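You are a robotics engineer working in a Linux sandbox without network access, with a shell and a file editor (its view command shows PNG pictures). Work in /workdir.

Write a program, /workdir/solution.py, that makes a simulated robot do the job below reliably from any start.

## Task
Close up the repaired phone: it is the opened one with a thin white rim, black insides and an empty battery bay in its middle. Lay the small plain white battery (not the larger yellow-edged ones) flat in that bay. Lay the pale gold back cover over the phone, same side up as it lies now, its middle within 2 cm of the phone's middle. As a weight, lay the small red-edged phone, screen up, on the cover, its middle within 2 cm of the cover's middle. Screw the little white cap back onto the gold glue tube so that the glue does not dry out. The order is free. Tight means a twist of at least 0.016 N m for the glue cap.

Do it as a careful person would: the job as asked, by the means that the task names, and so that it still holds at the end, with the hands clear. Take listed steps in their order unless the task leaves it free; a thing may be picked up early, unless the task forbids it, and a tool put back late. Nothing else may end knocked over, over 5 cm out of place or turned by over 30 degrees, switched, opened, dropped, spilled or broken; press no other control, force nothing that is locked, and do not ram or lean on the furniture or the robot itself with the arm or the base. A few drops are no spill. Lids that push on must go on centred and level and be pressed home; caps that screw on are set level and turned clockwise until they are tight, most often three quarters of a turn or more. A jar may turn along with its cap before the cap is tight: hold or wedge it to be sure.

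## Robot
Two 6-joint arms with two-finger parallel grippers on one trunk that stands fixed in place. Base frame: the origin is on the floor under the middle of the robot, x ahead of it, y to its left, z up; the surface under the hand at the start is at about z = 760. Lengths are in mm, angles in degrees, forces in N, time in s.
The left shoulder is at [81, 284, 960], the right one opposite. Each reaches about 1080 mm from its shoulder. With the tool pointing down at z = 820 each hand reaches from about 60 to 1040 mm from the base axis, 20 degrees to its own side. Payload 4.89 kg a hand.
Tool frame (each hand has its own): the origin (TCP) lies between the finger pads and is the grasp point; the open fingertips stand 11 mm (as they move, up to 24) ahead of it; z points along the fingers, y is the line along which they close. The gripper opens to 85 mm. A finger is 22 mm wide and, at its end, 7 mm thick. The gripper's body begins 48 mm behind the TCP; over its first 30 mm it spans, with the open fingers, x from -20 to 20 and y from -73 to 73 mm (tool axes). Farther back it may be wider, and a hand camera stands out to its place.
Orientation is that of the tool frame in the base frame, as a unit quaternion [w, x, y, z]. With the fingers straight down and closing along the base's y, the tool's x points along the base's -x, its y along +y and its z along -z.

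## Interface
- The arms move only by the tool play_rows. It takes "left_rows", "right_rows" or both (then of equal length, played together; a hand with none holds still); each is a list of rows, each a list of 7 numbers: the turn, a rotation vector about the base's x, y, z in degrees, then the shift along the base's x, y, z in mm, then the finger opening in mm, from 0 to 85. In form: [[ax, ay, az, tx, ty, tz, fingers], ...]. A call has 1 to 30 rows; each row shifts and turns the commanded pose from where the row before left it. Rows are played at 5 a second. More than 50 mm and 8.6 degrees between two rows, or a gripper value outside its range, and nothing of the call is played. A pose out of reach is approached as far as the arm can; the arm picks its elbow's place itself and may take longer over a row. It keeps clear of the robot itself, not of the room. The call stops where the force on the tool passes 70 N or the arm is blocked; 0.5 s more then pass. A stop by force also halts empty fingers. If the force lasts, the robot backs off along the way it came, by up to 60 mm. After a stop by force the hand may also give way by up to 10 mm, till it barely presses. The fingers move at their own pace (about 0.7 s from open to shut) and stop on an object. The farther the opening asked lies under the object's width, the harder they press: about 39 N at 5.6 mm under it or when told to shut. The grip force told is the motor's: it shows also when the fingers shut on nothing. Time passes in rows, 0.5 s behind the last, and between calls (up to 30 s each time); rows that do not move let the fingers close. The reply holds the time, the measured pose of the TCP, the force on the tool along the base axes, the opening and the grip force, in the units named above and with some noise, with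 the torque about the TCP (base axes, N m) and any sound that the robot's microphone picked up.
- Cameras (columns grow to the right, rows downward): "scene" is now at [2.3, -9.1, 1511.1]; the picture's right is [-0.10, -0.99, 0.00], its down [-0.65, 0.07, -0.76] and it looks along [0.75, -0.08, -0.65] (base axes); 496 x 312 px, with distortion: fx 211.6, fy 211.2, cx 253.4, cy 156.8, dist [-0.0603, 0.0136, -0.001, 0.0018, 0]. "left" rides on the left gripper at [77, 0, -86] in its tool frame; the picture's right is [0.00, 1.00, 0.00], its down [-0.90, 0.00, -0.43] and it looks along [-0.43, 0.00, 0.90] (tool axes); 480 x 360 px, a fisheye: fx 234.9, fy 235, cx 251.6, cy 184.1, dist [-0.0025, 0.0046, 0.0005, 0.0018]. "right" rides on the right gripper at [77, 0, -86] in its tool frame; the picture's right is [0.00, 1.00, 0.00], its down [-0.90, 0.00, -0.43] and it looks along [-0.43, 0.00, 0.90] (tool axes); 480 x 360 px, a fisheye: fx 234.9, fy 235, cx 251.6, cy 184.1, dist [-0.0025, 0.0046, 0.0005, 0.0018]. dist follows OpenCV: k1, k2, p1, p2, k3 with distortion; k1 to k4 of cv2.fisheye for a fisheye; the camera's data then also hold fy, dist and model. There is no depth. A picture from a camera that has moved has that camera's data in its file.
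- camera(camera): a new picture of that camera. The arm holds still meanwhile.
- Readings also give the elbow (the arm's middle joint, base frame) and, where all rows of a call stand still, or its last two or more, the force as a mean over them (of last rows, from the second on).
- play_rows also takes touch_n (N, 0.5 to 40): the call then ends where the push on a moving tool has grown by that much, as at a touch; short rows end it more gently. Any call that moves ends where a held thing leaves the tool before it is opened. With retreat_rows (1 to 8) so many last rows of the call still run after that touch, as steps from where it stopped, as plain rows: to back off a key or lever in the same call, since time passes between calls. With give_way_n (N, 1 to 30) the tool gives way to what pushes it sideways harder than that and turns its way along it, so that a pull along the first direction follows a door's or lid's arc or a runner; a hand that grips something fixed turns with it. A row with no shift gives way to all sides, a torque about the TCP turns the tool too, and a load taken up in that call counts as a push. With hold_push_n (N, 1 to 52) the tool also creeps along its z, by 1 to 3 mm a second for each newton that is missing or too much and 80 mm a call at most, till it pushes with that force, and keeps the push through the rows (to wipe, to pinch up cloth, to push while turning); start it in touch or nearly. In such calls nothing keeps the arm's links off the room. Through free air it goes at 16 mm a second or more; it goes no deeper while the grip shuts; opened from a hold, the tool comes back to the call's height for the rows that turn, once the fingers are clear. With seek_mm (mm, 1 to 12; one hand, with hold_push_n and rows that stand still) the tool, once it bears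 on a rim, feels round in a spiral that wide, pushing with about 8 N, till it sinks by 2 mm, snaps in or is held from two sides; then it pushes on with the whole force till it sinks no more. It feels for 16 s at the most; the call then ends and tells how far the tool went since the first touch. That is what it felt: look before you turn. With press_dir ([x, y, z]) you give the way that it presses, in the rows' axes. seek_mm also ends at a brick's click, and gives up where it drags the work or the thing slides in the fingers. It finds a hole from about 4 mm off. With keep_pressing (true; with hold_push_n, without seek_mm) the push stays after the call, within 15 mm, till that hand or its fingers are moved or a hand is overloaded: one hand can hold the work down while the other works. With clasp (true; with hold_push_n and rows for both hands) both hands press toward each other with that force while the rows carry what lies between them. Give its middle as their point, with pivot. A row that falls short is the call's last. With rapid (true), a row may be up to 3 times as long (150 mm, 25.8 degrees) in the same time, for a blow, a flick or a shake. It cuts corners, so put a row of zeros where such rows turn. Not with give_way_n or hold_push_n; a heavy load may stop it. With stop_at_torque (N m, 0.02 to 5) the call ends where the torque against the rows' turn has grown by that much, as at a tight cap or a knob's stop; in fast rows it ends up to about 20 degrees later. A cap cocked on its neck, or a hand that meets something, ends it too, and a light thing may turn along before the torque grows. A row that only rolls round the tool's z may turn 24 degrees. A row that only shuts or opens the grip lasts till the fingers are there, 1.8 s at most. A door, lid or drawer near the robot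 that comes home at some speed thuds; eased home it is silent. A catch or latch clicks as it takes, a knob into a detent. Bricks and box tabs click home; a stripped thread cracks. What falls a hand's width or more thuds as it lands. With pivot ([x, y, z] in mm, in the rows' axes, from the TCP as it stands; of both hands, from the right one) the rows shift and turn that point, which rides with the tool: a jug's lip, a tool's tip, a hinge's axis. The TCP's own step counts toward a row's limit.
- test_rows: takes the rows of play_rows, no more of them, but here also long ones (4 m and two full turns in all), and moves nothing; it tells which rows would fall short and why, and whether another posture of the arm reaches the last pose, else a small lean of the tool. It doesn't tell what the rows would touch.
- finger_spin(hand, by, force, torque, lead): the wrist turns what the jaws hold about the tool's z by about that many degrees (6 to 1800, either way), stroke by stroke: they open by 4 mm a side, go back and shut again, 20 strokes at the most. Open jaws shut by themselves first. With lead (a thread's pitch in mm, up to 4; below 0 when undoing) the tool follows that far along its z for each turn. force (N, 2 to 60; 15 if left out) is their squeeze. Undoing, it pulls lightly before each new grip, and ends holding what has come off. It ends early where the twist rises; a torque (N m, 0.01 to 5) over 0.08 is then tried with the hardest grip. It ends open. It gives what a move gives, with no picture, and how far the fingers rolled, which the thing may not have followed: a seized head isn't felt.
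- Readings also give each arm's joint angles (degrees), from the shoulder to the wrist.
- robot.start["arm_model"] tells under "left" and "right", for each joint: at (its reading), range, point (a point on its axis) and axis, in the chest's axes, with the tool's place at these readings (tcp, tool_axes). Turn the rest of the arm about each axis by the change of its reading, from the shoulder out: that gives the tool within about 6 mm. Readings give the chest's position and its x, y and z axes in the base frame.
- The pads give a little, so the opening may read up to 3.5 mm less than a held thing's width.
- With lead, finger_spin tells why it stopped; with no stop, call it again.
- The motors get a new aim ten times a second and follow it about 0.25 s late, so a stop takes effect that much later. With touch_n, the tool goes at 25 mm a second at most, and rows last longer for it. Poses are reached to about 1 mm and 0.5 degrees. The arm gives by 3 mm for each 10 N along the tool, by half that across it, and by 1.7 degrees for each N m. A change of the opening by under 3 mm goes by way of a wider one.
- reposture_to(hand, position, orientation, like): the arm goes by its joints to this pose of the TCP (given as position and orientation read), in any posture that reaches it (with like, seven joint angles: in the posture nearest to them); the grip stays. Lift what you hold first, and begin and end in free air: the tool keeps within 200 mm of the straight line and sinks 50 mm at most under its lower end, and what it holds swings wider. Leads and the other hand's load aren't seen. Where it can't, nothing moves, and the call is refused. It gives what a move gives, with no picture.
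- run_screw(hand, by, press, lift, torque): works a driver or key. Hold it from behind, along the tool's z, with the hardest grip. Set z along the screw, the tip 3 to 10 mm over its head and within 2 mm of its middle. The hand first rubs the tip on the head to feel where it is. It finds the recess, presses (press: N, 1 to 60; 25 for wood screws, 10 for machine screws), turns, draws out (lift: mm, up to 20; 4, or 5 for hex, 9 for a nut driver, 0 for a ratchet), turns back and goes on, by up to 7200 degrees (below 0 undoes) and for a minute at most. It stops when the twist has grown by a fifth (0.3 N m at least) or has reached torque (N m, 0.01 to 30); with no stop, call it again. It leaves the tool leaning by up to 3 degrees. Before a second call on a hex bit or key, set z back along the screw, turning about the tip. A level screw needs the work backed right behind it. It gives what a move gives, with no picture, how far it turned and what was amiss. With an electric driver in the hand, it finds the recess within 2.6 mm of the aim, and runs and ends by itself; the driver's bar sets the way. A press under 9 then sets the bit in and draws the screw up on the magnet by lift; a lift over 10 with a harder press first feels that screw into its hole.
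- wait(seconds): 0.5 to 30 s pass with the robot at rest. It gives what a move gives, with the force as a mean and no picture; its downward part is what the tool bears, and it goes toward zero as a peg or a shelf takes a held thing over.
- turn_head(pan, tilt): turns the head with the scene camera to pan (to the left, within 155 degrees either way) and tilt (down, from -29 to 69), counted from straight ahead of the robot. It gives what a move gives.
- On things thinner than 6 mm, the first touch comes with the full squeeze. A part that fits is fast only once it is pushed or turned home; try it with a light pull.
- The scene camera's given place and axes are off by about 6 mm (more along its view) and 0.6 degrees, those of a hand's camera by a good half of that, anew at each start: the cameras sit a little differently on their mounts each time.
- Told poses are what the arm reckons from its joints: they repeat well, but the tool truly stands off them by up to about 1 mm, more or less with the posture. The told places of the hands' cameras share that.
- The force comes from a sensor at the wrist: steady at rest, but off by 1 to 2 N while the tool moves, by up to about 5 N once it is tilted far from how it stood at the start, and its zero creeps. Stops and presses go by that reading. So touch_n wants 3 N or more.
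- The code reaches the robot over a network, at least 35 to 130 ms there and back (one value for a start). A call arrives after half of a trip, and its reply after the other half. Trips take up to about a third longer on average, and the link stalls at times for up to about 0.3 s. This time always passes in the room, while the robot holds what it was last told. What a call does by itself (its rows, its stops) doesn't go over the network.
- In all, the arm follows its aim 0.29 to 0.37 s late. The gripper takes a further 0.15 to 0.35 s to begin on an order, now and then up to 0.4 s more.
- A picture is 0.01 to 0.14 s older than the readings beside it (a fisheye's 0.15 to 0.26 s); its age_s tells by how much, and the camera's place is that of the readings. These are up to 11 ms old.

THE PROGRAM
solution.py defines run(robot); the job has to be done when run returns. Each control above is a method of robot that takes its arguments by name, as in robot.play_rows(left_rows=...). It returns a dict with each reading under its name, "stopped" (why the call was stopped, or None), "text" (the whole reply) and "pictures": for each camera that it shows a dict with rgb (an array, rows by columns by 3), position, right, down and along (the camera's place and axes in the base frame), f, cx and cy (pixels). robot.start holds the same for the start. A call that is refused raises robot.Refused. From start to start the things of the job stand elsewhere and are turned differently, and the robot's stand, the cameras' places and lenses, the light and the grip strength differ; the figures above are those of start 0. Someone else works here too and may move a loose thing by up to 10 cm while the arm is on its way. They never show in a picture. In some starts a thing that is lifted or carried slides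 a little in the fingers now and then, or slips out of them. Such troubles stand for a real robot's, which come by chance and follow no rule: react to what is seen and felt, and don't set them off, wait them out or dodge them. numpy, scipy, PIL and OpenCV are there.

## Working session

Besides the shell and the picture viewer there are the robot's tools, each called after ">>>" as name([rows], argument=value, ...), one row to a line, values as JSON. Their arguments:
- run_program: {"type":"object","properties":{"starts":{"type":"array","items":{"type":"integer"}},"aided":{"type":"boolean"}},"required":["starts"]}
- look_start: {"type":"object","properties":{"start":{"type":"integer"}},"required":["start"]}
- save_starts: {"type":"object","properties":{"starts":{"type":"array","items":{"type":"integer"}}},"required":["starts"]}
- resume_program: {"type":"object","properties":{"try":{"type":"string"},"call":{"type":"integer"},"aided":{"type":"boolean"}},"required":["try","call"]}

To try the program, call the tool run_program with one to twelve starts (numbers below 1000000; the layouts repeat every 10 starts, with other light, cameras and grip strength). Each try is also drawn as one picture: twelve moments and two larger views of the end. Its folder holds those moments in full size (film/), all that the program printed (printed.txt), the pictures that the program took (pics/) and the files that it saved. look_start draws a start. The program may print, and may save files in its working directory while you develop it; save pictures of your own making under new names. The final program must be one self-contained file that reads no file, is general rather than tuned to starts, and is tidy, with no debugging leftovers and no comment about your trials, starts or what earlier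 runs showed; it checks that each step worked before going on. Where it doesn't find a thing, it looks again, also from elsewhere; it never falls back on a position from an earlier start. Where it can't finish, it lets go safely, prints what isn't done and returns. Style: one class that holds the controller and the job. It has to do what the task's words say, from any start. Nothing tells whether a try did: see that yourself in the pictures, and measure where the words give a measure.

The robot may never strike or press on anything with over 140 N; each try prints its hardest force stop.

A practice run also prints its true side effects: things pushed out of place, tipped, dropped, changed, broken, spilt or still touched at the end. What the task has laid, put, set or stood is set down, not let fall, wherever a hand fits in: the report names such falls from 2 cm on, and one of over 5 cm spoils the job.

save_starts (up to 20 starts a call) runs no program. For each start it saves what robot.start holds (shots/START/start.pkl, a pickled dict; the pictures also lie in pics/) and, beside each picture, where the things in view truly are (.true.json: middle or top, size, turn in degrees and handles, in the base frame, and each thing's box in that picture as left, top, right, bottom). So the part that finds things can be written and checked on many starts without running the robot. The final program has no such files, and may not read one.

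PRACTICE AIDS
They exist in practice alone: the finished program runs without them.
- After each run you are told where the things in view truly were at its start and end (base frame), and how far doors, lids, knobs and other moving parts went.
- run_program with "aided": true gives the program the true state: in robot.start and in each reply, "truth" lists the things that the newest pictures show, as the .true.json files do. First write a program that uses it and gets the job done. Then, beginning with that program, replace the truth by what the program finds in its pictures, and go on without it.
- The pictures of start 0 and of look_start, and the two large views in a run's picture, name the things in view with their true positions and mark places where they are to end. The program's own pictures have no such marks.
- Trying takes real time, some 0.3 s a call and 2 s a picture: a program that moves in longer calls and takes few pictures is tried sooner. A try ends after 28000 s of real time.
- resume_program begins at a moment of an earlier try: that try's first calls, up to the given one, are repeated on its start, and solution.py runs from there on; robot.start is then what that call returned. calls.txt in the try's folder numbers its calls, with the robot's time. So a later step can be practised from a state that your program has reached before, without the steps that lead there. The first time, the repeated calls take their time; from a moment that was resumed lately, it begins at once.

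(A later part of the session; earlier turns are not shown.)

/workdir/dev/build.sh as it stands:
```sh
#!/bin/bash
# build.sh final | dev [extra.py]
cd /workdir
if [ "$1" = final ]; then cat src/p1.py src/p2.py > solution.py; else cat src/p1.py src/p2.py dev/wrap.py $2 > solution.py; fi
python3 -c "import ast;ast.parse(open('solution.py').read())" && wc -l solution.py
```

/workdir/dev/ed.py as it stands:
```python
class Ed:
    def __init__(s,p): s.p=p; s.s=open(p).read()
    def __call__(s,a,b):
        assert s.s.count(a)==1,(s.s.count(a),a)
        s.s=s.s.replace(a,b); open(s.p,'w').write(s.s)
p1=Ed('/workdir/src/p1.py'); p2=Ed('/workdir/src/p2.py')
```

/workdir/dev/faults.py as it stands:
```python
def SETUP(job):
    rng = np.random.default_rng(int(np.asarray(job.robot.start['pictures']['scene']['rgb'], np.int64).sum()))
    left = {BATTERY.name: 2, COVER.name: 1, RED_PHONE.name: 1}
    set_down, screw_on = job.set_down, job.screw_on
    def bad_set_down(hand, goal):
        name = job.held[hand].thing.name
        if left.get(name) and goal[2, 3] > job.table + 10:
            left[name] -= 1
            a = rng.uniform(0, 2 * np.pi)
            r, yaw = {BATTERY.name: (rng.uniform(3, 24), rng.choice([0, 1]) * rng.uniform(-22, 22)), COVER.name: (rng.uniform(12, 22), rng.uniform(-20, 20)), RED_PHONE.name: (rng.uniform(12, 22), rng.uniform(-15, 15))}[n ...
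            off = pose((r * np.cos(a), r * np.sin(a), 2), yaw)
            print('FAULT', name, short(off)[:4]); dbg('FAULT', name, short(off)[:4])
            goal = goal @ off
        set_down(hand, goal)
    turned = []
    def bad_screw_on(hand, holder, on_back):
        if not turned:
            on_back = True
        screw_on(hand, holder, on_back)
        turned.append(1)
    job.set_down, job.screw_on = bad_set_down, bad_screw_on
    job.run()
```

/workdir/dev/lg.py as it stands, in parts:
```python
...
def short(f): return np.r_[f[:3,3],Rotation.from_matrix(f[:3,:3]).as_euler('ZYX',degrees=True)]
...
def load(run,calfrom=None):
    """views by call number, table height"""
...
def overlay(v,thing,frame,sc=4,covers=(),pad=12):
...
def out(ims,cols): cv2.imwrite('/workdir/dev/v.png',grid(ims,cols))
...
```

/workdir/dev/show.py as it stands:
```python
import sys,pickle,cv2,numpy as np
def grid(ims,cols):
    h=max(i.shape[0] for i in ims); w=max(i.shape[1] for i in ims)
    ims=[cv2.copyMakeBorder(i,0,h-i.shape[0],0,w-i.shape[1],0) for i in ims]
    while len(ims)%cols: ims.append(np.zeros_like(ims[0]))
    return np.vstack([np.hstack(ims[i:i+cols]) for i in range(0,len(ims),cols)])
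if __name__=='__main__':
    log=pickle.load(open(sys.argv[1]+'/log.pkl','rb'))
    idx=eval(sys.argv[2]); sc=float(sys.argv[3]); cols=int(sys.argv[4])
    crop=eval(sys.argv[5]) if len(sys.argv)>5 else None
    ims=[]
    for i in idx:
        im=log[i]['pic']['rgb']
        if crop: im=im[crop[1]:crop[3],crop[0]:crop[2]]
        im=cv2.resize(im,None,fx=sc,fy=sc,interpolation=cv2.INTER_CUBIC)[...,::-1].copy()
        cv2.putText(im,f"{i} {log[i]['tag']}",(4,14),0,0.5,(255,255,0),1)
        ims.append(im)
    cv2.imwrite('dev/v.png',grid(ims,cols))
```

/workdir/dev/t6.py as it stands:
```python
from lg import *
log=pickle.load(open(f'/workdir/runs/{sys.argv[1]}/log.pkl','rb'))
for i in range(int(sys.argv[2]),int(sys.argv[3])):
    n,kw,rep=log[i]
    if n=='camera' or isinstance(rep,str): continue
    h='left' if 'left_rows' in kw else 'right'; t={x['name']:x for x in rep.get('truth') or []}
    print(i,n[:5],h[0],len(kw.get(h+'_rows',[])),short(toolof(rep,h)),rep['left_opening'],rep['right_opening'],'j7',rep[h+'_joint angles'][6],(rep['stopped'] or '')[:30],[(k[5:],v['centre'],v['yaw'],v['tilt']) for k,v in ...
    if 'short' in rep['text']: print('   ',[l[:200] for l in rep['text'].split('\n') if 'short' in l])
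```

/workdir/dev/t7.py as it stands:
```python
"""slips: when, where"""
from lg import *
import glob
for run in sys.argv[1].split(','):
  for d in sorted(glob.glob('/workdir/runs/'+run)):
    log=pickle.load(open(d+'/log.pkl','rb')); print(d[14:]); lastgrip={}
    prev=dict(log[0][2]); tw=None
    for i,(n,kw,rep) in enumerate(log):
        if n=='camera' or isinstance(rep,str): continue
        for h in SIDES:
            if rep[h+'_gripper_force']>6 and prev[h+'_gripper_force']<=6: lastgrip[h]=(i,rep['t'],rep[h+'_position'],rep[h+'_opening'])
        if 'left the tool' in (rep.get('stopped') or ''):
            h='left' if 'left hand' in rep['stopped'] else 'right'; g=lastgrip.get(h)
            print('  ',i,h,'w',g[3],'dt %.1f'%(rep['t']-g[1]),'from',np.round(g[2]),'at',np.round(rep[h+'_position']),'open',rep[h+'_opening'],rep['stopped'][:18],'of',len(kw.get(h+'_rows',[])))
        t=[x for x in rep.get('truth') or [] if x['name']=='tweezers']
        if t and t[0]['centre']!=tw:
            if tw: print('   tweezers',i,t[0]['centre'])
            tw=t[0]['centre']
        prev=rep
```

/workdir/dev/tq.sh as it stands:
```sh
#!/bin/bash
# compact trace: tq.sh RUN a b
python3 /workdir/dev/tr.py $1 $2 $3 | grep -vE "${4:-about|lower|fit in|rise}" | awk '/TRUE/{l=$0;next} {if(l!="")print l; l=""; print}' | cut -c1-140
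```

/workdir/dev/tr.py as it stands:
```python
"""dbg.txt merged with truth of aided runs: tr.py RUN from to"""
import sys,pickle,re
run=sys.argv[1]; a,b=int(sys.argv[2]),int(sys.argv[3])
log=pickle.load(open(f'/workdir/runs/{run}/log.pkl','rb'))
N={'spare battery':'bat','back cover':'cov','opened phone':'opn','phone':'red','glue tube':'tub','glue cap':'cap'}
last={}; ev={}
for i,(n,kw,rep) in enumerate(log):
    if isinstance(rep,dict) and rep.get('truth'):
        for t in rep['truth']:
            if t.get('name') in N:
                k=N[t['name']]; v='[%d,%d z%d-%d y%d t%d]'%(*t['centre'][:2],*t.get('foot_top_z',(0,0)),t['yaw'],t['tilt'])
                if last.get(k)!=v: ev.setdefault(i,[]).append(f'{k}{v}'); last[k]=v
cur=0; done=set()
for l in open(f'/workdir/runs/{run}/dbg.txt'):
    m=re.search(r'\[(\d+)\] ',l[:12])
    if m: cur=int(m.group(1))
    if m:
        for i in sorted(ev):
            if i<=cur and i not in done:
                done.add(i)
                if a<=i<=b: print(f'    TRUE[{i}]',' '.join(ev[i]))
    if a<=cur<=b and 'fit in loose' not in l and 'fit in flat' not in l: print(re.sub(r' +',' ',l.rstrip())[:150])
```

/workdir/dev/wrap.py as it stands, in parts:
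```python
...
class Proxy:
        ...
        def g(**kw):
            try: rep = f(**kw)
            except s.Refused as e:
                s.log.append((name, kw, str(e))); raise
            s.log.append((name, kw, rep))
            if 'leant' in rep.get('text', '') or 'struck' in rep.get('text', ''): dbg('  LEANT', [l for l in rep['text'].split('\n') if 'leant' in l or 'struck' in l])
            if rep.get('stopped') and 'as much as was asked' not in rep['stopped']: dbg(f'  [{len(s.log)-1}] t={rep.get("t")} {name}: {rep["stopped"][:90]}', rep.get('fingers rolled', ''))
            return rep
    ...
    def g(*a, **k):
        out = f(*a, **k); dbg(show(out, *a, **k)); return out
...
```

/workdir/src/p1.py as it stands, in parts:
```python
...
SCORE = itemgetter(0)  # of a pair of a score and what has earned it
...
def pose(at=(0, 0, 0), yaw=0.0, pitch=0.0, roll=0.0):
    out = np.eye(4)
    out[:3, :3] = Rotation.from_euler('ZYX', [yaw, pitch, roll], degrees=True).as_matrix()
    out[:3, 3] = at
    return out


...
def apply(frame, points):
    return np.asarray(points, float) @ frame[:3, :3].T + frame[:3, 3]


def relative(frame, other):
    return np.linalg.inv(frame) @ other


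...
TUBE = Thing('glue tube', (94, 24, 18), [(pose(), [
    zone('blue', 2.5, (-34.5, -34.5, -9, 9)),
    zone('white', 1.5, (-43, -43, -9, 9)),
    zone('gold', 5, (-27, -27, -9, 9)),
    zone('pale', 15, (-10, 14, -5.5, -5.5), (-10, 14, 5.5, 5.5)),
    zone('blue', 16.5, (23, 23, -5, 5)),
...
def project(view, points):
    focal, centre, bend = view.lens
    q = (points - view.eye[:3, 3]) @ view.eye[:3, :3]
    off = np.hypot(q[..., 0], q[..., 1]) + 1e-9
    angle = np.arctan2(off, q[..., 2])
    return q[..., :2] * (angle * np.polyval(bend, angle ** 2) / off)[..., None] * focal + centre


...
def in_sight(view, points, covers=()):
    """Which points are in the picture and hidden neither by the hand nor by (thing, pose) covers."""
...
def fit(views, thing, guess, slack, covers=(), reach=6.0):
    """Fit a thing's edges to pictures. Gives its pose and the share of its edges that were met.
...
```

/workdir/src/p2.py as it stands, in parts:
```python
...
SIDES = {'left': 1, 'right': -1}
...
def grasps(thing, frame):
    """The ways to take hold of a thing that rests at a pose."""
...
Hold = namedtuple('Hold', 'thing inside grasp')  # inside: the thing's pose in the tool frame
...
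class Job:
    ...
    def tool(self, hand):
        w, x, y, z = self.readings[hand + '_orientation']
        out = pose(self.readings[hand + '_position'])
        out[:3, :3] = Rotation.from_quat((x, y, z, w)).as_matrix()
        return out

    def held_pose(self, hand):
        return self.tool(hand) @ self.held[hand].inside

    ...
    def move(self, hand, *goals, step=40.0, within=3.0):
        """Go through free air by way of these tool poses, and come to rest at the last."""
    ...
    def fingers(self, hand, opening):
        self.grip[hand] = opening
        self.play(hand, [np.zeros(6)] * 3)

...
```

```bash
cd /workdir && dev/tq.sh 020_start0 150 232 "fit in|about" | cut -c1-130 | head -40; python3 dev/t6.py 020_start9 312 328 | sed -E 's/ +/ /g' | cut -c1-170
```

```text
[151] lower 27.6 True z=773.2 tips=759.7 F=[0.5, 0.3, 0.8]
[151] rise 1.2 least -0.7 opening 78
    TRUE[157] red[545,-22 z760-771 y-90 t0]
[157] picked red phone left [ -4. 0. 20.2 180. 0. 180. ] open 61.9 F 37.8 tool [ 541.7 -21. 780.4 180. -0.5 -179.7]
FAULT red phone [ 0.7 -21. 2. 9.3]
    TRUE[162] bat[858,223 z776-780 y-90 t0] cov[875,226 z780-787 y-90 t1] red[874,205 z786-796 y-81 t0]
[162] lower 35.0 True z=806.2 tips=788.0 F=[0.1, 0.2, 0.3]
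    TRUE[164] cov[875,226 z780-786 y-89 t0] red[875,202 z781-799 y-81 t6]
[164] set down goal [876.1 206.5 780.5 9.5 0. 0. ]
 recognise red phone 0.45 [879. 197.6 777.3 9.6 -1.1 -3.9]
 recognise red phone 0.70 [878.4 157.5 774.9 9.7 -1.3 9.3]
 recognise red phone 0.76 [879.7 158.5 773.7 9.8 -1.2 7.6]
 recognise back cover 0.85 [879.2 197.5 778. 0.5 0.5 15.6]
 recognise back cover 0.57 [875.4 198.2 779.2 0.1 -3.6 13.5]
    TRUE[191] cov[878,195 z772-795 y-90 t14] red[879,156 z772-793 y-80 t7]
[191] lower 24.4 True z=794.3 tips=778.3 F=[-0.4, 0.4, 1.9]
[191] rise 4.7 least 2.1 opening 70
    TRUE[196] cov[878,195 z772-796 y-90 t14] red[878,155 z772-793 y-80 t8]
[196] picked red phone left [ -4. 0. 20.2 180. 0. 180. ] open 61.9 F 38.2 tool [ 876.7 153.3 798.7 -169.8 1.1 172.3]
    TRUE[202] red[669,164 z760-771 y-90 t0]
[202] lower 35.0 True z=781.9 tips=763.7 F=[-0.2, 0.3, 1.2]
    TRUE[203] red[669,164 z760-770 y-90 t0]
[204] set down goal [670. 165. 759.5 0. 0. 0. ]
 recognise back cover 0.65 [878.4 197.4 776.9 0.7 0. 0. ]
    TRUE[212] bat[858,223 z775-780 y-89 t1] cov[878,196 z779-787 y-90 t2]
[212] lower 21.7 True z=789.8 tips=779.1 F=[-0.2, 0.2, 1.2]
[212] rise 2.2 least 0.5 opening 85
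    TRUE[216] cov[878,197 z780-786 y-90 t0]
[216] picked back cover left [ -0. 0. 16. 180. 0. 180.] open 73.2 F 38.0 tool [ 878.3 197.2 795.5 -179.4 -0.3 -179.8]
    TRUE[222] bat[858,223 z776-780 y-89 t0] cov[875,227 z780-786 y-90 t0]
[222] lower 35.0 True z=795.3 tips=780.2 F=[0.1, 0.4, 1.0]
    TRUE[223] bat[858,223 z775-780 y-89 t0] cov[875,226 z779-786 y-90 t0]
[224] set down goal [874.9 228.1 777.3 0.3 0. 0. ]
 recognise back cover 0.67 [875.2 227.4 777.5 -0. 0. 0. ]
 recognise red phone 0.90 [670.2 165.2 758.3 0.2 0. 0. ]
312 play_ r 4 [ 615.9 31.5 936.4 -0.5 -0.3 -180. ] 22.4 30.0 j7 -151.1 [('tube', [615.0, 31.0, 848.0], -45.0, 2)]
313 play_ r 21 [ 615.7 31.4 912.9 -0.5 -0.3 -180. ] 22.4 30.0 j7 -151.1 [('tube', [615.0, 31.0, 848.0], -45.0, 2)]
314 play_ r 3 [ 615.7 31.4 912.9 -0.5 -0.3 -180. ] 22.1 9.6 j7 -151.1 [('tube', [615.0, 31.0, 848.0], -45.0, 2)]
315 play_ r 3 [ 615.7 31.3 912.9 -0.5 -0.3 -180. ] 22.1 20.1 j7 -151.1 [('tube', [615.0, 31.0, 848.0], -45.0, 2)]
316 play_ r 9 [ 615.7 31.2 913.2 -61.8 -0.2 -179.6] 22.1 20.1 j7 -89.8 [('tube', [615.0, 31.0, 848.0], -45.0, 2)]
317 play_ r 3 [ 615.7 31.2 913.2 -61.8 -0.2 -179.6] 22.1 9.2 j7 -89.8 [('tube', [615.0, 31.0, 848.0], -45.0, 2)]
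318 play_ l 3 [ 630.6 49.7 860.1 -130.3 -83. -179.9] 36.0 9.2 j7 9.4 [('tube', [615.0, 31.0, 848.0], -45.0, 1)]
319 play_ r 24 [615.7 31.1 913.1 118.1 0.3 179.4] 36.0 9.2 j7 90.2 [('tube', [618.0, 31.0, 848.0], 135.0, 2)]
320 play_ l 3 [ 630.7 49.6 860.1 -130.3 -83. -179.9] 19.5 9.2 j7 9.5 [('tube', [616.0, 32.0, 848.0], 136.0, 1)]
321 play_ r 3 [615.6 31.2 913.1 118.2 0.4 179.5] 18.8 30.4 j7 90.1 [('tube', [615.0, 31.0, 848.0], 140.0, 1)]
322 play_ r 3 [615.6 31.2 913.1 118.2 0.4 179.5] 18.8 30.4 j7 90.1 [('tube', [615.0, 31.0, 848.0], 140.0, 1)]
323 play_ r 4 [615.4 31. 955.2 118.2 0.4 179.5] 18.8 30.4 j7 90.1 [('tube', [615.0, 31.0, 848.0], 140.0, 1)]
324 play_ r 21 [ 539.1 -280.3 955.7 -90.2 -0.2 -179.7] 18.8 30.4 j7 -89.1 [('tube', [615.0, 31.0, 848.0], 140.0, 1)]
325 play_ r 15 [ 519.8 -400.4 1020.1 -180. -0.1 179.5] 18.8 85.1 j7 -14.6 [('tube', [615.0, 31.0, 848.0], 140.0, 1)]
326 play_ l 15 [ 629.8 55.6 854. -132.3 -66.8 -179.7] 17.2 85.1 j7 27.5 stopped in row 6 (left hand): [('tube', [568.0, 13.0, 769.0], 118.0, 90)]
327 wait r 0 [ 519.9 -400.3 1020. -180. -0.1 179.5] 17.2 85.1 j7 -14.7 [('tube', [568.0, 13.0, 769.0], 118.0, 90)]
```

```bash
cd /workdir && cat > dev/t8.py <<'E'
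from lg import *
import glob
E=[];H=[]
for d in sorted(glob.glob('/workdir/runs/0[12][069]_*')):
    if '/010' in d: continue
    log=pickle.load(open(d+'/log.pkl','rb')); g={'left':85,'right':85}
    for i,(n,kw,rep) in enumerate(log):
        if n in('camera','start') or isinstance(rep,str): continue
        for h in SIDES:
            if h+'_rows' in kw: g[h]=kw[h+'_rows'][-1][6]
            if n=='finger_spin' and kw['hand']==h: g[h]=85
            if g[h] in (6,12,17,50,54,56,65):
                (E if rep[h+'_opening']-g[h]<1.6 else H).append((rep[h+'_gripper_force'],round(rep[h+'_opening']-g[h],1),g[h],d[14:],i))
print('empty',len(E),sorted(E)[-8:]); print('held',len(H),sorted(H)[:14])
E
python3 dev/t8.py
```

```text
empty 93 [(0.3, -0.3, 54.0, '016_start32', 115), (2.2, 0.7, 17.0, '019_start4', 368), (5.0, 1.4, 17.0, '019_start1', 318), (5.2, 1.4, 17.0, '019_start1', 323), (5.4, 1.4, 17.0, '019_start1', 322), (5.5, 1.4, 17.0, '019_start1', 320), (5.7, 1.4, 17.0, '019_start1', 319), (5.7, 1.4, 17.0, '019_start1', 321)]
held 1747 [(4.5, 1.8, 17.0, '020_start9', 321), (4.5, 1.8, 17.0, '020_start9', 324), (4.9, 1.8, 17.0, '020_start9', 323), (5.0, 1.8, 17.0, '020_start9', 325), (5.1, 1.8, 17.0, '020_start9', 322), (6.3, 2.2, 17.0, '019_start4', 420), (6.4, 2.6, 17.0, '020_start5', 541), (6.5, 2.2, 17.0, '020_start5', 542), (6.5, 2.2, 17.0, '020_start5', 543), (6.5, 2.6, 17.0, '020_start5', 540), (6.9, 2.2, 17.0, '020_start0', 350), (6.9, 2.6, 17.0, '020_start5', 539), (7.2, 2.5, 17.0, '020_start9', 320), (7.4, 2.2, 17.0, '020_start0', 354)]
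```

```bash
cd /workdir && cat > dev/e6.py <<'E'
from ed import *
p2('''        lost = [hand for hand, hold in self.held.items()
                if self.readings[hand + '_opening'] < (hold.grasp.width + hold.grasp.shut) / 2]
''','''        lost = [hand for hand in self.held if self.readings[hand + '_gripper_force'] < 1.5]
''')
p2('''        tube, grasp = self.held_pose(holder), self.held.pop(holder).grasp
        self.held[hand] = Hold(TUBE, relative(self.tool(hand), tube), grasp._replace(width=10, shut=6))
        self.fingers(holder, grasp.opening)
        self.move(hand, self.tool(hand) @ pose(yaw=180), within=1.0)
        self.fingers(holder, grasp.shut)
        self.held[holder] = Hold(TUBE, relative(self.tool(holder), self.held_pose(hand)), grasp)
        del self.held[hand]
''','''        grasp = grasps(TUBE, pose())[0]
        self.held = {hand: Hold(TUBE, relative(self.tool(hand), self.held_pose(holder)), grasp)}
        self.fingers(holder, grasp.opening)
        self.move(hand, self.tool(hand) @ pose(yaw=180), within=1.0)
        self.move(holder, self.held_pose(hand) @ grasp.tool @ pose((0, 0, 1.5)), step=5, within=0.7)
        self.fingers(holder, grasp.shut)
        self.held = {holder: Hold(TUBE, relative(self.tool(holder), self.held_pose(hand)), grasp)}
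''')
E
cd dev && python3 e6.py && cd .. && dev/build.sh dev dev/faults.py
```

```text
1624 solution.py
```

>>> run_program(starts=[3,6,7,8], aided=true)

```text
start 3: the program ran to its end; ended at 754 s after 369 calls; force stops 0; side effects: none; picture: runs/021_start3/film.png
truly, at the start (base frame, mm): spare battery middle [429.0, 331.0, 762.0], turned -144.0 degrees; battery bay top [805.0, 126.0, 776.0], turned -90.0 degrees; back cover middle [483.0, 57.0, 763.0], turned -90.0 degrees; opened phone middle [824.0, 127.0, 776.0], turned -90.0 degrees; phone middle [553.0, -157.0, 765.0], turned -90.0 degrees; glue tube middle [669.0, -103.0, 769.0], turned -45.0 degrees; swivel cap middle [774.0, 279.0, 775.0], turned to 0.0 degrees (shut 0.0, open 360.0); glue cap middle [670.0, -230.0, 771.0], turned -90.0 degrees; screwdriver middle [799.0, 225.0, 775.0], turned -155.0 degrees; speaker module middle [761.0, 127.0, 778.0], turned -90.0 degrees; star bit middle [862.0, -242.0, 776.0], turned -93.0 degrees; star bit middle [863.0, -219.0, 776.0], turned -93.0 degrees; wallet flap middle [889.0, -305.0, 773.0], turned to 0.0 degrees (shut 178.0, open 0.0); flat bit middle [864.0, -204.0, 776.0], turned -93.0 degrees; board cover middle [868.0, 127.0, 778.0], turned -90.0 degrees; bit wallet middle [895.0, -202.0, 778.0], turned -93.0 degrees
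truly, at the end (base frame, mm): battery bay top [805.0, 126.0, 776.0], turned -90.0 degrees; back cover middle [825.0, 128.0, 783.0], turned -90.0 degrees; opened phone middle [824.0, 127.0, 776.0], turned -90.0 degrees; phone middle [824.0, 128.0, 786.0], turned -90.0 degrees; glue tube middle [670.0, -107.0, 769.0], turned -48.0 degrees; screw dish middle [665.0, -575.0, 767.0], turned -90.0 degrees; swivel cap middle [774.0, 279.0, 775.0], turned to 0.0 degrees (shut 0.0, open 360.0); screwdriver middle [799.0, 225.0, 775.0], turned -155.0 degrees; temperature dial middle [763.0, -678.0, 790.0], turned to 0.0 degrees (shut 0.0, open 120.0); speaker module middle [761.0, 127.0, 778.0], turned -90.0 degrees; glue cap middle [701.0, -80.0, 769.0], turned 132.0 degrees
truly, parts that move: swivel cap turns from 0 (shut) to 360 (open) degrees: 0 at the start, 0 to 0 on the way, 0 at the end; wallet flap turns from 178 (shut) to 0 (open) degrees: 0 at the start, 0 to 0 on the way, 0 at the end; tweezer leg turns from 0 (shut) to 3 (open) degrees: -0 at the start, -0 to -0 on the way, -0 at the end; temperature dial turns from 0 (shut) to 120 (open) degrees: 0 at the start, 0 to 0 on the way, 0 at the end; power key slides from 0 (shut) to 1 (open) mm: -0 at the start, -0 to -0 on the way, -0 at the end
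FAULT battery [ -3.4   3.1   2.  -11.8]
The back cover slipped out of the fingers.
FAULT back cover [18.6  4.   2.  -1.8]
The back cover slipped out of the fingers.
FAULT red phone [ -7.8 -15.3   2.    0.6]
The left hand cannot get to its pose.
While letting go, the right hand cannot get to its pose.
While letting go, the right hand cannot get to its pose.
While letting go, the right hand cannot get to its pose.
While letting go, the right hand cannot get to its pose.
While letting go, the right hand cannot get to its pose.
While letting go, the right hand cannot get to its pose.
All done.
calls 370 t 754.2 cpu 42

start 6: the program ran to its end; ended at 1506 s after 765 calls; force stops 0; side effects: glue tube was pushed out of place; picture: runs/021_start6/film.png
truly, at the start (base frame, mm): spare battery middle [516.0, 356.0, 762.0], turned 9.0 degrees; battery bay top [855.0, 126.0, 776.0], turned -90.0 degrees; back cover middle [657.0, -4.0, 763.0], turned -90.0 degrees; opened phone middle [874.0, 127.0, 776.0], turned -90.0 degrees; phone middle [558.0, 75.0, 765.0], turned -90.0 degrees; glue tube middle [719.0, -103.0, 769.0], turned -45.0 degrees; glue cap middle [720.0, -230.0, 771.0], turned -90.0 degrees; wallet flap middle [939.0, -305.0, 773.0], turned to 0.0 degrees (shut 178.0, open 0.0); bit wallet middle [945.0, -202.0, 778.0], turned -93.0 degrees; opening strip middle [879.0, -31.0, 772.0], turned -85.0 degrees; screw dish middle [715.0, -575.0, 767.0], turned -90.0 degrees; tweezer leg middle [889.0, 17.0, 776.0], turned to -0.0 degrees (shut 0.0, open 3.0); tweezers middle [898.0, 18.0, 772.0], turned -106.0 degrees; pointed spudger middle [930.0, -3.0, 775.0], turned -81.0 degrees; swivel cap middle [824.0, 279.0, 775.0],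 turned to 0.0 degrees (shut 0.0, open 360.0); dust brush middle [952.0, -12.0, 775.0], turned -82.0 degrees
truly, at the end (base frame, mm): battery bay top [855.0, 126.0, 776.0], turned -90.0 degrees; back cover middle [874.0, 127.0, 783.0], turned -90.0 degrees; opened phone middle [874.0, 127.0, 776.0], turned -90.0 degrees; phone middle [874.0, 128.0, 786.0], turned -90.0 degrees; glue tube middle [729.0, -142.0, 768.0], turned -176.0 degrees; screw dish middle [715.0, -575.0, 767.0], turned -90.0 degrees; swivel cap middle [824.0, 279.0, 775.0], turned to 0.0 degrees (shut 0.0, open 360.0); glue cap middle [725.0, -101.0, 770.0], turned -171.0 degrees; screwdriver middle [849.0, 225.0, 775.0], turned -155.0 degrees
truly, parts that move: wallet flap turns from 178 (shut) to 0 (open) degrees: 0 at the start, 0 to 0 on the way, 0 at the end; tweezer leg turns from 0 (shut) to 3 (open) degrees: -0 at the start, -0 to -0 on the way, -0 at the end; swivel cap turns from 0 (shut) to 360 (open) degrees: 0 at the start, 0 to 0 on the way, 0 at the end; power key slides from 0 (shut) to 1 (open) mm: -0 at the start, -0 to -0 on the way, -0 at the end
FAULT battery [  3.2  -5.9   2.  -15.6]
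FAULT back cover [ 14.7 -12.4   2.    2.8]
FAULT red phone [-10.9  -6.2   2.   14.8]
The left hand cannot get to its pose.
While letting go, the right hand cannot get to its pose.
While letting go, the right hand cannot get to its pose.
While letting go, the right hand cannot get to its pose.
The glue tube was not found.
The glue tube was not found.
The glue tube was not found.
The glue tube was not found.
The glue tube was not found.
The glue tube was not found.
The glue tube was not found.
The glue tube was not found.
The glue tube was not found.
The glue tube was not found.
Not done: capping the glue tube.
calls 766 t 1505.7 cpu 159

start 7: the program ran to its end; ended at 680 s after 311 calls; force stops 0; side effects: none; picture: runs/021_start7/film.png
truly, at the start (base frame, mm): spare battery middle [589.0, 187.0, 762.0], turned -32.0 degrees; battery bay top [855.0, 176.0, 776.0], turned -90.0 degrees; back cover middle [563.0, 45.0, 763.0], turned -90.0 degrees; opened phone middle [874.0, 177.0, 776.0], turned -90.0 degrees; phone middle [602.0, -47.0, 765.0], turned -90.0 degrees; glue tube middle [719.0, -53.0, 769.0], turned -45.0 degrees; glue cap middle [720.0, -180.0, 771.0], turned -90.0 degrees; screwdriver middle [849.0, 275.0, 775.0], turned -155.0 degrees; speaker module middle [811.0, 177.0, 778.0], turned -90.0 degrees; backless phone middle [978.0, 351.0, 783.0], turned -87.0 degrees; long phone frame middle [977.0, 349.0, 775.0], turned -85.0 degrees; board cover middle [918.0, 177.0, 778.0], turned -90.0 degrees; nylon spudger middle [979.0, 306.0, 774.0], turned -87.0 degrees; pry stick middle [989.0, 282.0, 773.0], turned -94.0 degrees; steel spudger middle [993.0, 295.0, 773.0], turned -90.0 degrees; pry lever middle [993.0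, 268.0, 774.0], turned -97.0 degrees
truly, at the end (base frame, mm): battery bay top [855.0, 176.0, 776.0], turned -90.0 degrees; back cover middle [872.0, 176.0, 783.0], turned -91.0 degrees; opened phone middle [874.0, 177.0, 776.0], turned -90.0 degrees; phone middle [872.0, 176.0, 786.0], turned -90.0 degrees; glue tube middle [722.0, -54.0, 769.0], turned -49.0 degrees; screw dish middle [715.0, -525.0, 767.0], turned -90.0 degrees; swivel cap middle [824.0, 329.0, 775.0], turned to 0.0 degrees (shut 0.0, open 360.0); screwdriver middle [849.0, 275.0, 775.0], turned -155.0 degrees; temperature dial middle [813.0, -628.0, 790.0], turned to 0.0 degrees (shut 0.0, open 120.0)
truly, parts that move: temperature dial turns from 0 (shut) to 120 (open) degrees: 0 at the start, 0 to 0 on the way, 0 at the end; tweezer leg turns from 0 (shut) to 3 (open) degrees: -0 at the start, -0 to -0 on the way, -0 at the end; swivel cap turns from 0 (shut) to 360 (open) degrees: 0 at the start, 0 to 0 on the way, 0 at the end; wallet flap turns from 178 (shut) to 0 (open) degrees: 0 at the start, 0 to 0 on the way, 0 at the end; power key slides from 0 (shut) to 1 (open) mm: -0 at the start, -0 to -0 on the way, -0 at the end
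FAULT battery [ 4.3 18.   2.   0. ]
FAULT back cover [  9.7 -15.5   2.  -11.1]
FAULT red phone [-12.9  -6.4   2.   -3.6]
The left hand cannot get to its pose.
While letting go, the right hand cannot get to its pose.
While letting go, the right hand cannot get to its pose.
While letting go, the right hand cannot get to its pose.
All done.
calls 312 t 679.5 cpu 37

start 8: the program ran to its end; ended at 679 s after 325 calls; force stops 0; side effects: none; picture: runs/021_start8/film.png
truly, at the start (base frame, mm): spare battery middle [514.0, 352.0, 762.0], turned 34.0 degrees; battery bay top [805.0, 126.0, 776.0], turned -90.0 degrees; back cover middle [529.0, -122.0, 763.0], turned -90.0 degrees; opened phone middle [824.0, 127.0, 776.0], turned -90.0 degrees; phone middle [424.0, 80.0, 765.0], turned -90.0 degrees; glue tube middle [669.0, -103.0, 769.0], turned -45.0 degrees; glue cap middle [670.0, -230.0, 771.0], turned -90.0 degrees; screwdriver middle [799.0, 225.0, 775.0], turned -155.0 degrees; speaker module middle [761.0, 127.0, 778.0], turned -90.0 degrees; opening strip middle [829.0, -31.0, 772.0], turned -85.0 degrees; bit wallet middle [895.0, -202.0, 778.0], turned -93.0 degrees; wallet flap middle [889.0, -305.0, 773.0], turned to 0.0 degrees (shut 178.0, open 0.0); tweezer leg middle [839.0, 17.0, 776.0], turned to -0.0 degrees (shut 0.0, open 3.0); board cover middle [868.0, 127.0, 778.0], turned -90.0 degrees; screw dish middle [665.0, -575.0, 767.0], turned -90.0 degrees; dust brush middle [902.0, -12.0, 775.0], turned -82.0 degrees
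truly, at the end (base frame, mm): battery bay top [805.0, 126.0, 776.0], turned -90.0 degrees; back cover middle [822.0, 126.0, 783.0], turned -90.0 degrees; opened phone middle [824.0, 127.0, 776.0], turned -90.0 degrees; phone middle [822.0, 128.0, 786.0], turned -89.0 degrees; glue tube middle [667.0, -101.0, 769.0], turned -44.0 degrees; screw dish middle [665.0, -575.0, 767.0], turned -90.0 degrees; swivel cap middle [774.0, 279.0, 775.0], turned to 0.0 degrees (shut 0.0, open 360.0); screwdriver middle [799.0, 225.0, 775.0], turned -155.0 degrees; temperature dial middle [763.0, -678.0, 790.0], turned to 0.0 degrees (shut 0.0, open 120.0); glue cap middle [695.0, -71.0, 769.0], turned 136.0 degrees
truly, parts that move: wallet flap turns from 178 (shut) to 0 (open) degrees: 0 at the start, 0 to 0 on the way, 0 at the end; tweezer leg turns from 0 (shut) to 3 (open) degrees: -0 at the start, -0 to -0 on the way, -0 at the end; temperature dial turns from 0 (shut) to 120 (open) degrees: 0 at the start, 0 to 0 on the way, 0 at the end; swivel cap turns from 0 (shut) to 360 (open) degrees: 0 at the start, 0 to 0 on the way, 0 at the end; power key slides from 0 (shut) to 1 (open) mm: -0 at the start, -0 to -0 on the way, -0 at the end
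FAULT battery [ -3.4 -11.4   2.    8.1]
FAULT back cover [-11.2  12.6   2.   14.5]
FAULT red phone [15.4  1.7  2.  10. ]
The left hand cannot get to its pose.
While letting go, the right hand cannot get to its pose.
While letting go, the glue tube slipped out of the fingers.
All done.
calls 326 t 679.0 cpu 41
```

```bash
cd /workdir; python3 dev/t7.py '021_*'; grep -h "picked glue tube" runs/021_*/dbg.txt | sed -E 's/ +/ /g' | cut -c1-120
```

```text
021_start3
   113 left w 72.8 dt 2.3 from [483.  57. 776.] at [691. 132. 811.] open 65.5 stopped in row 9 ( of 13
   158 left w 72.8 dt 1.7 from [842. 131. 795.] at [824. 180. 808.] open 65.5 stopped in row 5 ( of 5
021_start6
021_start7
021_start8
   261 right w 9.6 dt 30.6 from [526.  37. 908.] at [ 659. -127.  826.] open 5.6 stopped in row 9 ( of 9
[256] picked glue tube left [ 10. -0. 24.3 -0. 0. 180. ] open 22.7 F 20.0 tool [ 674.5 -96.8 784.1 45. 0.2 -179.8]
[327] picked glue tube left [11.3 0. -8.8 0. -8. 0. ] open 22.4 F 19.9 tool [ 492.5 -8.7 789.4 -127. -0.6 167.6]
[232] picked glue tube left [ 10. -0. 24.3 -0. 0. 180. ] open 22.4 F 13.9 tool [725.4 -97.1 784.1 44.8 -0.1 180. ]
[202] picked glue tube left [ 10. -0. 24.3 -0. 0. 180. ] open 22.3 F 20.1 tool [725.7 -46.9 784.5 44.7 0. 180. ]
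[268] picked glue tube left [11.3 0. -8.8 0. -8. 0. ] open 22.0 F 14.9 tool [ 708.9 -116.2 784.5 93.2 -0.2 -179.9]
[228] picked glue tube left [ 10. -0. 24.3 -0. 0. 180. ] open 22.4 F 19.1 tool [675.2 -96.1 784.6 44.6 -0.1 179.6]
[284] picked glue tube left [11.3 0. -8.8 0. -8. 0. ] open 22.4 F 19.4 tool [ 643.1 -169.5 784.5 69.4 0. 180. ]
```

```bash
cd /workdir && dev/tq.sh 021_start6 250 330 | cut -c1-130 | head -30; python3 - <<'E'
import sys; sys.path.insert(0,'/workdir/dev')
from lg import *
V,z,log=load('021_start6')
c=np.array([729,-142,768.]); ims=[]
for i in V:
    if i>270:
        v=V[i]; d=np.linalg.norm(v.eye[:3,3]-c)
        if d<230 and in_sight(v,c[None])[0]:
            p=project(v,c[None])[0].astype(int); x,y=np.clip(p,80,(400,280))
            im=cv2.resize(v.rgb[y-80:y+80,x-80:x+80],None,fx=2.4,fy=2.4,interpolation=cv2.INTER_CUBIC).clip(0,255).astype(np.uint8)[...,::-1].copy(); cv2.putText(im,str(i),(4,16),0,.6,(255,255,0),2); ims.append(im)
out(ims[:6],3)
print([t for t in log[-2][2]['truth'] if t['name'].startswith('glue')])
E
```

```text
    TRUE[250] cap[575,38 z877-899 y-114 t0]
 [250] t=524.1 finger_spin: the twist at the wrist rose to the torque asked for 1.0
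    TRUE[276] tub[730,-140 z751-791 y-168 t95] cap[725,-100 z759-777 y180 t95]
 recognise glue tube 0.10 [ 731.9 -151. 774.4 -92.4 -8. -180. ]
 recognise glue tube 0.00 [ 698.3 -100.4 764.7 -6.4 -78.8 -160.7]
 recognise glue tube 0.10 [807.7 -19.7 772.2 -53.5 0. 0. ]
 recognise glue tube 0.00 [ 728.5 -151.2 781.9 -76.7 -5.2 178.3]
 recognise glue tube 0.10 [ 731.2 -151.5 774.4 -93.5 -8. -180. ]
 recognise glue tube 0.15 [ 727.4 -151.2 774.2 -97. -8. -180. ]
 recognise glue tube 0.10 [ 731.5 -151.4 774.4 -93.2 -8. 180. ]
 recognise glue tube 0.00 [ 729.3 -149.6 774.1 -96.1 -8. 180. ]
 recognise glue tube 0.07 [ 754.9 -173.5 779.8 174.4 -10.8 -176.7]
 recognise glue tube 0.14 [ 726.5 -149.9 781.5 -97.9 -12.1 -175. ]
 recognise glue tube 0.02 [ 741. -170.4 783.3 -174.2 -12.9 179.1]
 recognise glue tube 0.15 [ 727.1 -150.9 774.1 -97. -8. 180. ]
 recognise glue tube 0.10 [ 731. -151.6 774.4 -94.1 -8. -180. ]
 recognise glue tube 0.18 [ 726.1 -151.2 774. -91.4 -8. -180. ]
 recognise glue tube 0.07 [ 750.5 -173. 778. -179.2 1.5 179.8]
 recognise glue tube 0.12 [ 727.2 -151.3 774.2 -97.2 -8. 180. ]
 recognise glue tube 0.04 [ 758.7 -176.2 773.8 -164.2 -8. 180. ]
 recognise glue tube 0.19 [ 728.1 -150.5 778.5 -95. -6.7 -178.1]
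 recognise glue tube 0.10 [ 731.3 -151.7 774.4 -93.2 -8. -180. ]
 recognise glue tube 0.15 [ 724.9 -150.4 785.3 -90.8 -12.7 -179.7]
 recognise red phone 0.74 [874.3 128.4 779.5 -0.2 0. 0. ]
 recognise back cover 0.58 [873.9 128.6 778.9 -0.2 0. 0. ]
[{'name': 'glue tube', 'centre': [729.0, -142.0, 768.0], 'size': [28.0, 18.0, 93.0], 'yaw': -176.0, 'tilt': 88, 'foot_top_z': [750.0, 786.0]}]
```

View /workdir/dev/v.png

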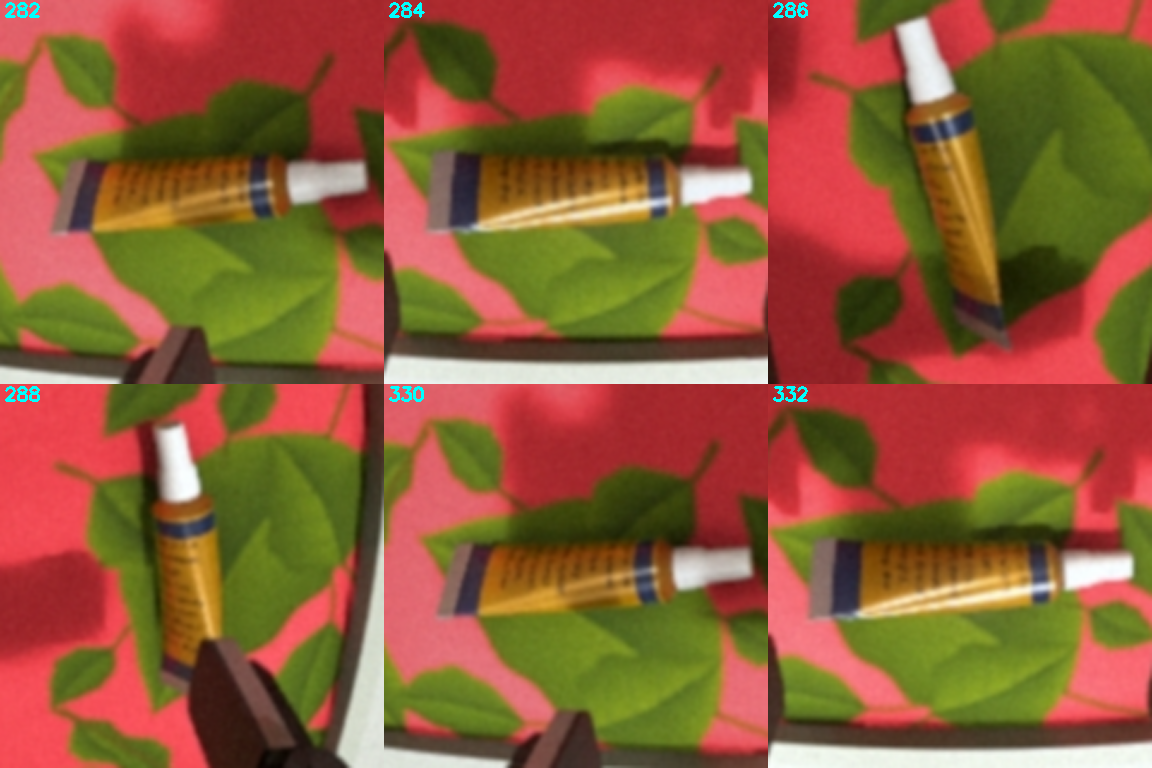

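```bash
cd /workdir/dev
cat > t9.py <<'E'
from lg import *
V,z,log=load('021_start6'); vs=[V[i] for i in (282,284,286,288)]
pickle.dump([(V.d[i],V.m[V.d[i][3]]) for i in (282,284,286,288)],open('side.pkl','wb'))
res=[]
for r in range(-180,180,30):
    g=pose((729,-142,768.5),96)@pose(roll=r)@pose((0,0,-9))
    f,met=fit(vs,TUBE,g,(8,8,8,30,10,10)); f,met=fit(vs,TUBE,f,(8,8,8,30,10,10),reach=3)
    print(r,round(met,2),short(f),apply(f,(22,0,9))); res.append((met,f))
f=max(res,key=SCORE)[1]
out([overlay(v,TUBE,f,4,pad=25) for v in vs],2)
E
python3 t9.py
```

```text
-180 0.63 [ 721.7 -142.2  775.    96.3   -4.4  131.1] [ 726.  -119.2  770.8]
-150 0.52 [ 732.7 -141.8  775.4   92.3   -4.4 -139.4] [ 725.9 -119.6  770.3]
-120 0.52 [ 737.  -140.3  772.    97.1   -5.5 -115. ] [ 726.1 -119.2  770.4]
-90 0.36 [ 737.2 -141.6  775.    97.     9.3  -89.7] [ 725.6 -121.1  771.5]
-60 0.4 [ 736.9 -140.2  764.5   97.5   -2.5  -57.9] [ 726.5 -119.6  770.2]
-30 0.47 [ 729.8 -142.1  761.7   93.4    0.6  -15.6] [ 726.1 -120.2  770.2]
0 0.49 [ 729.6 -142.6  762.3   92.9    2.1  -14.8] [ 726.1 -120.5  770.2]
30 0.47 [ 721.3 -143.   765.1   94.9    2.    45.6] [ 725.8 -120.3  770.7]
60 0.41 [ 721.1 -143.7  767.    96.2    5.1   49.7] [ 725.5 -120.7  770.8]
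90 0.51 [ 719.  -142.   768.7   95.3   -5.9   94.4] [ 725.9 -119.3  770.3]
120 0.61 [ 721.6 -142.2  775.    96.3   -4.4  130.5] [ 725.9 -119.2  770.8]
150 0.62 [ 721.7 -142.2  774.9   96.3   -4.4  130.6] [ 726.  -119.2  770.8]
```

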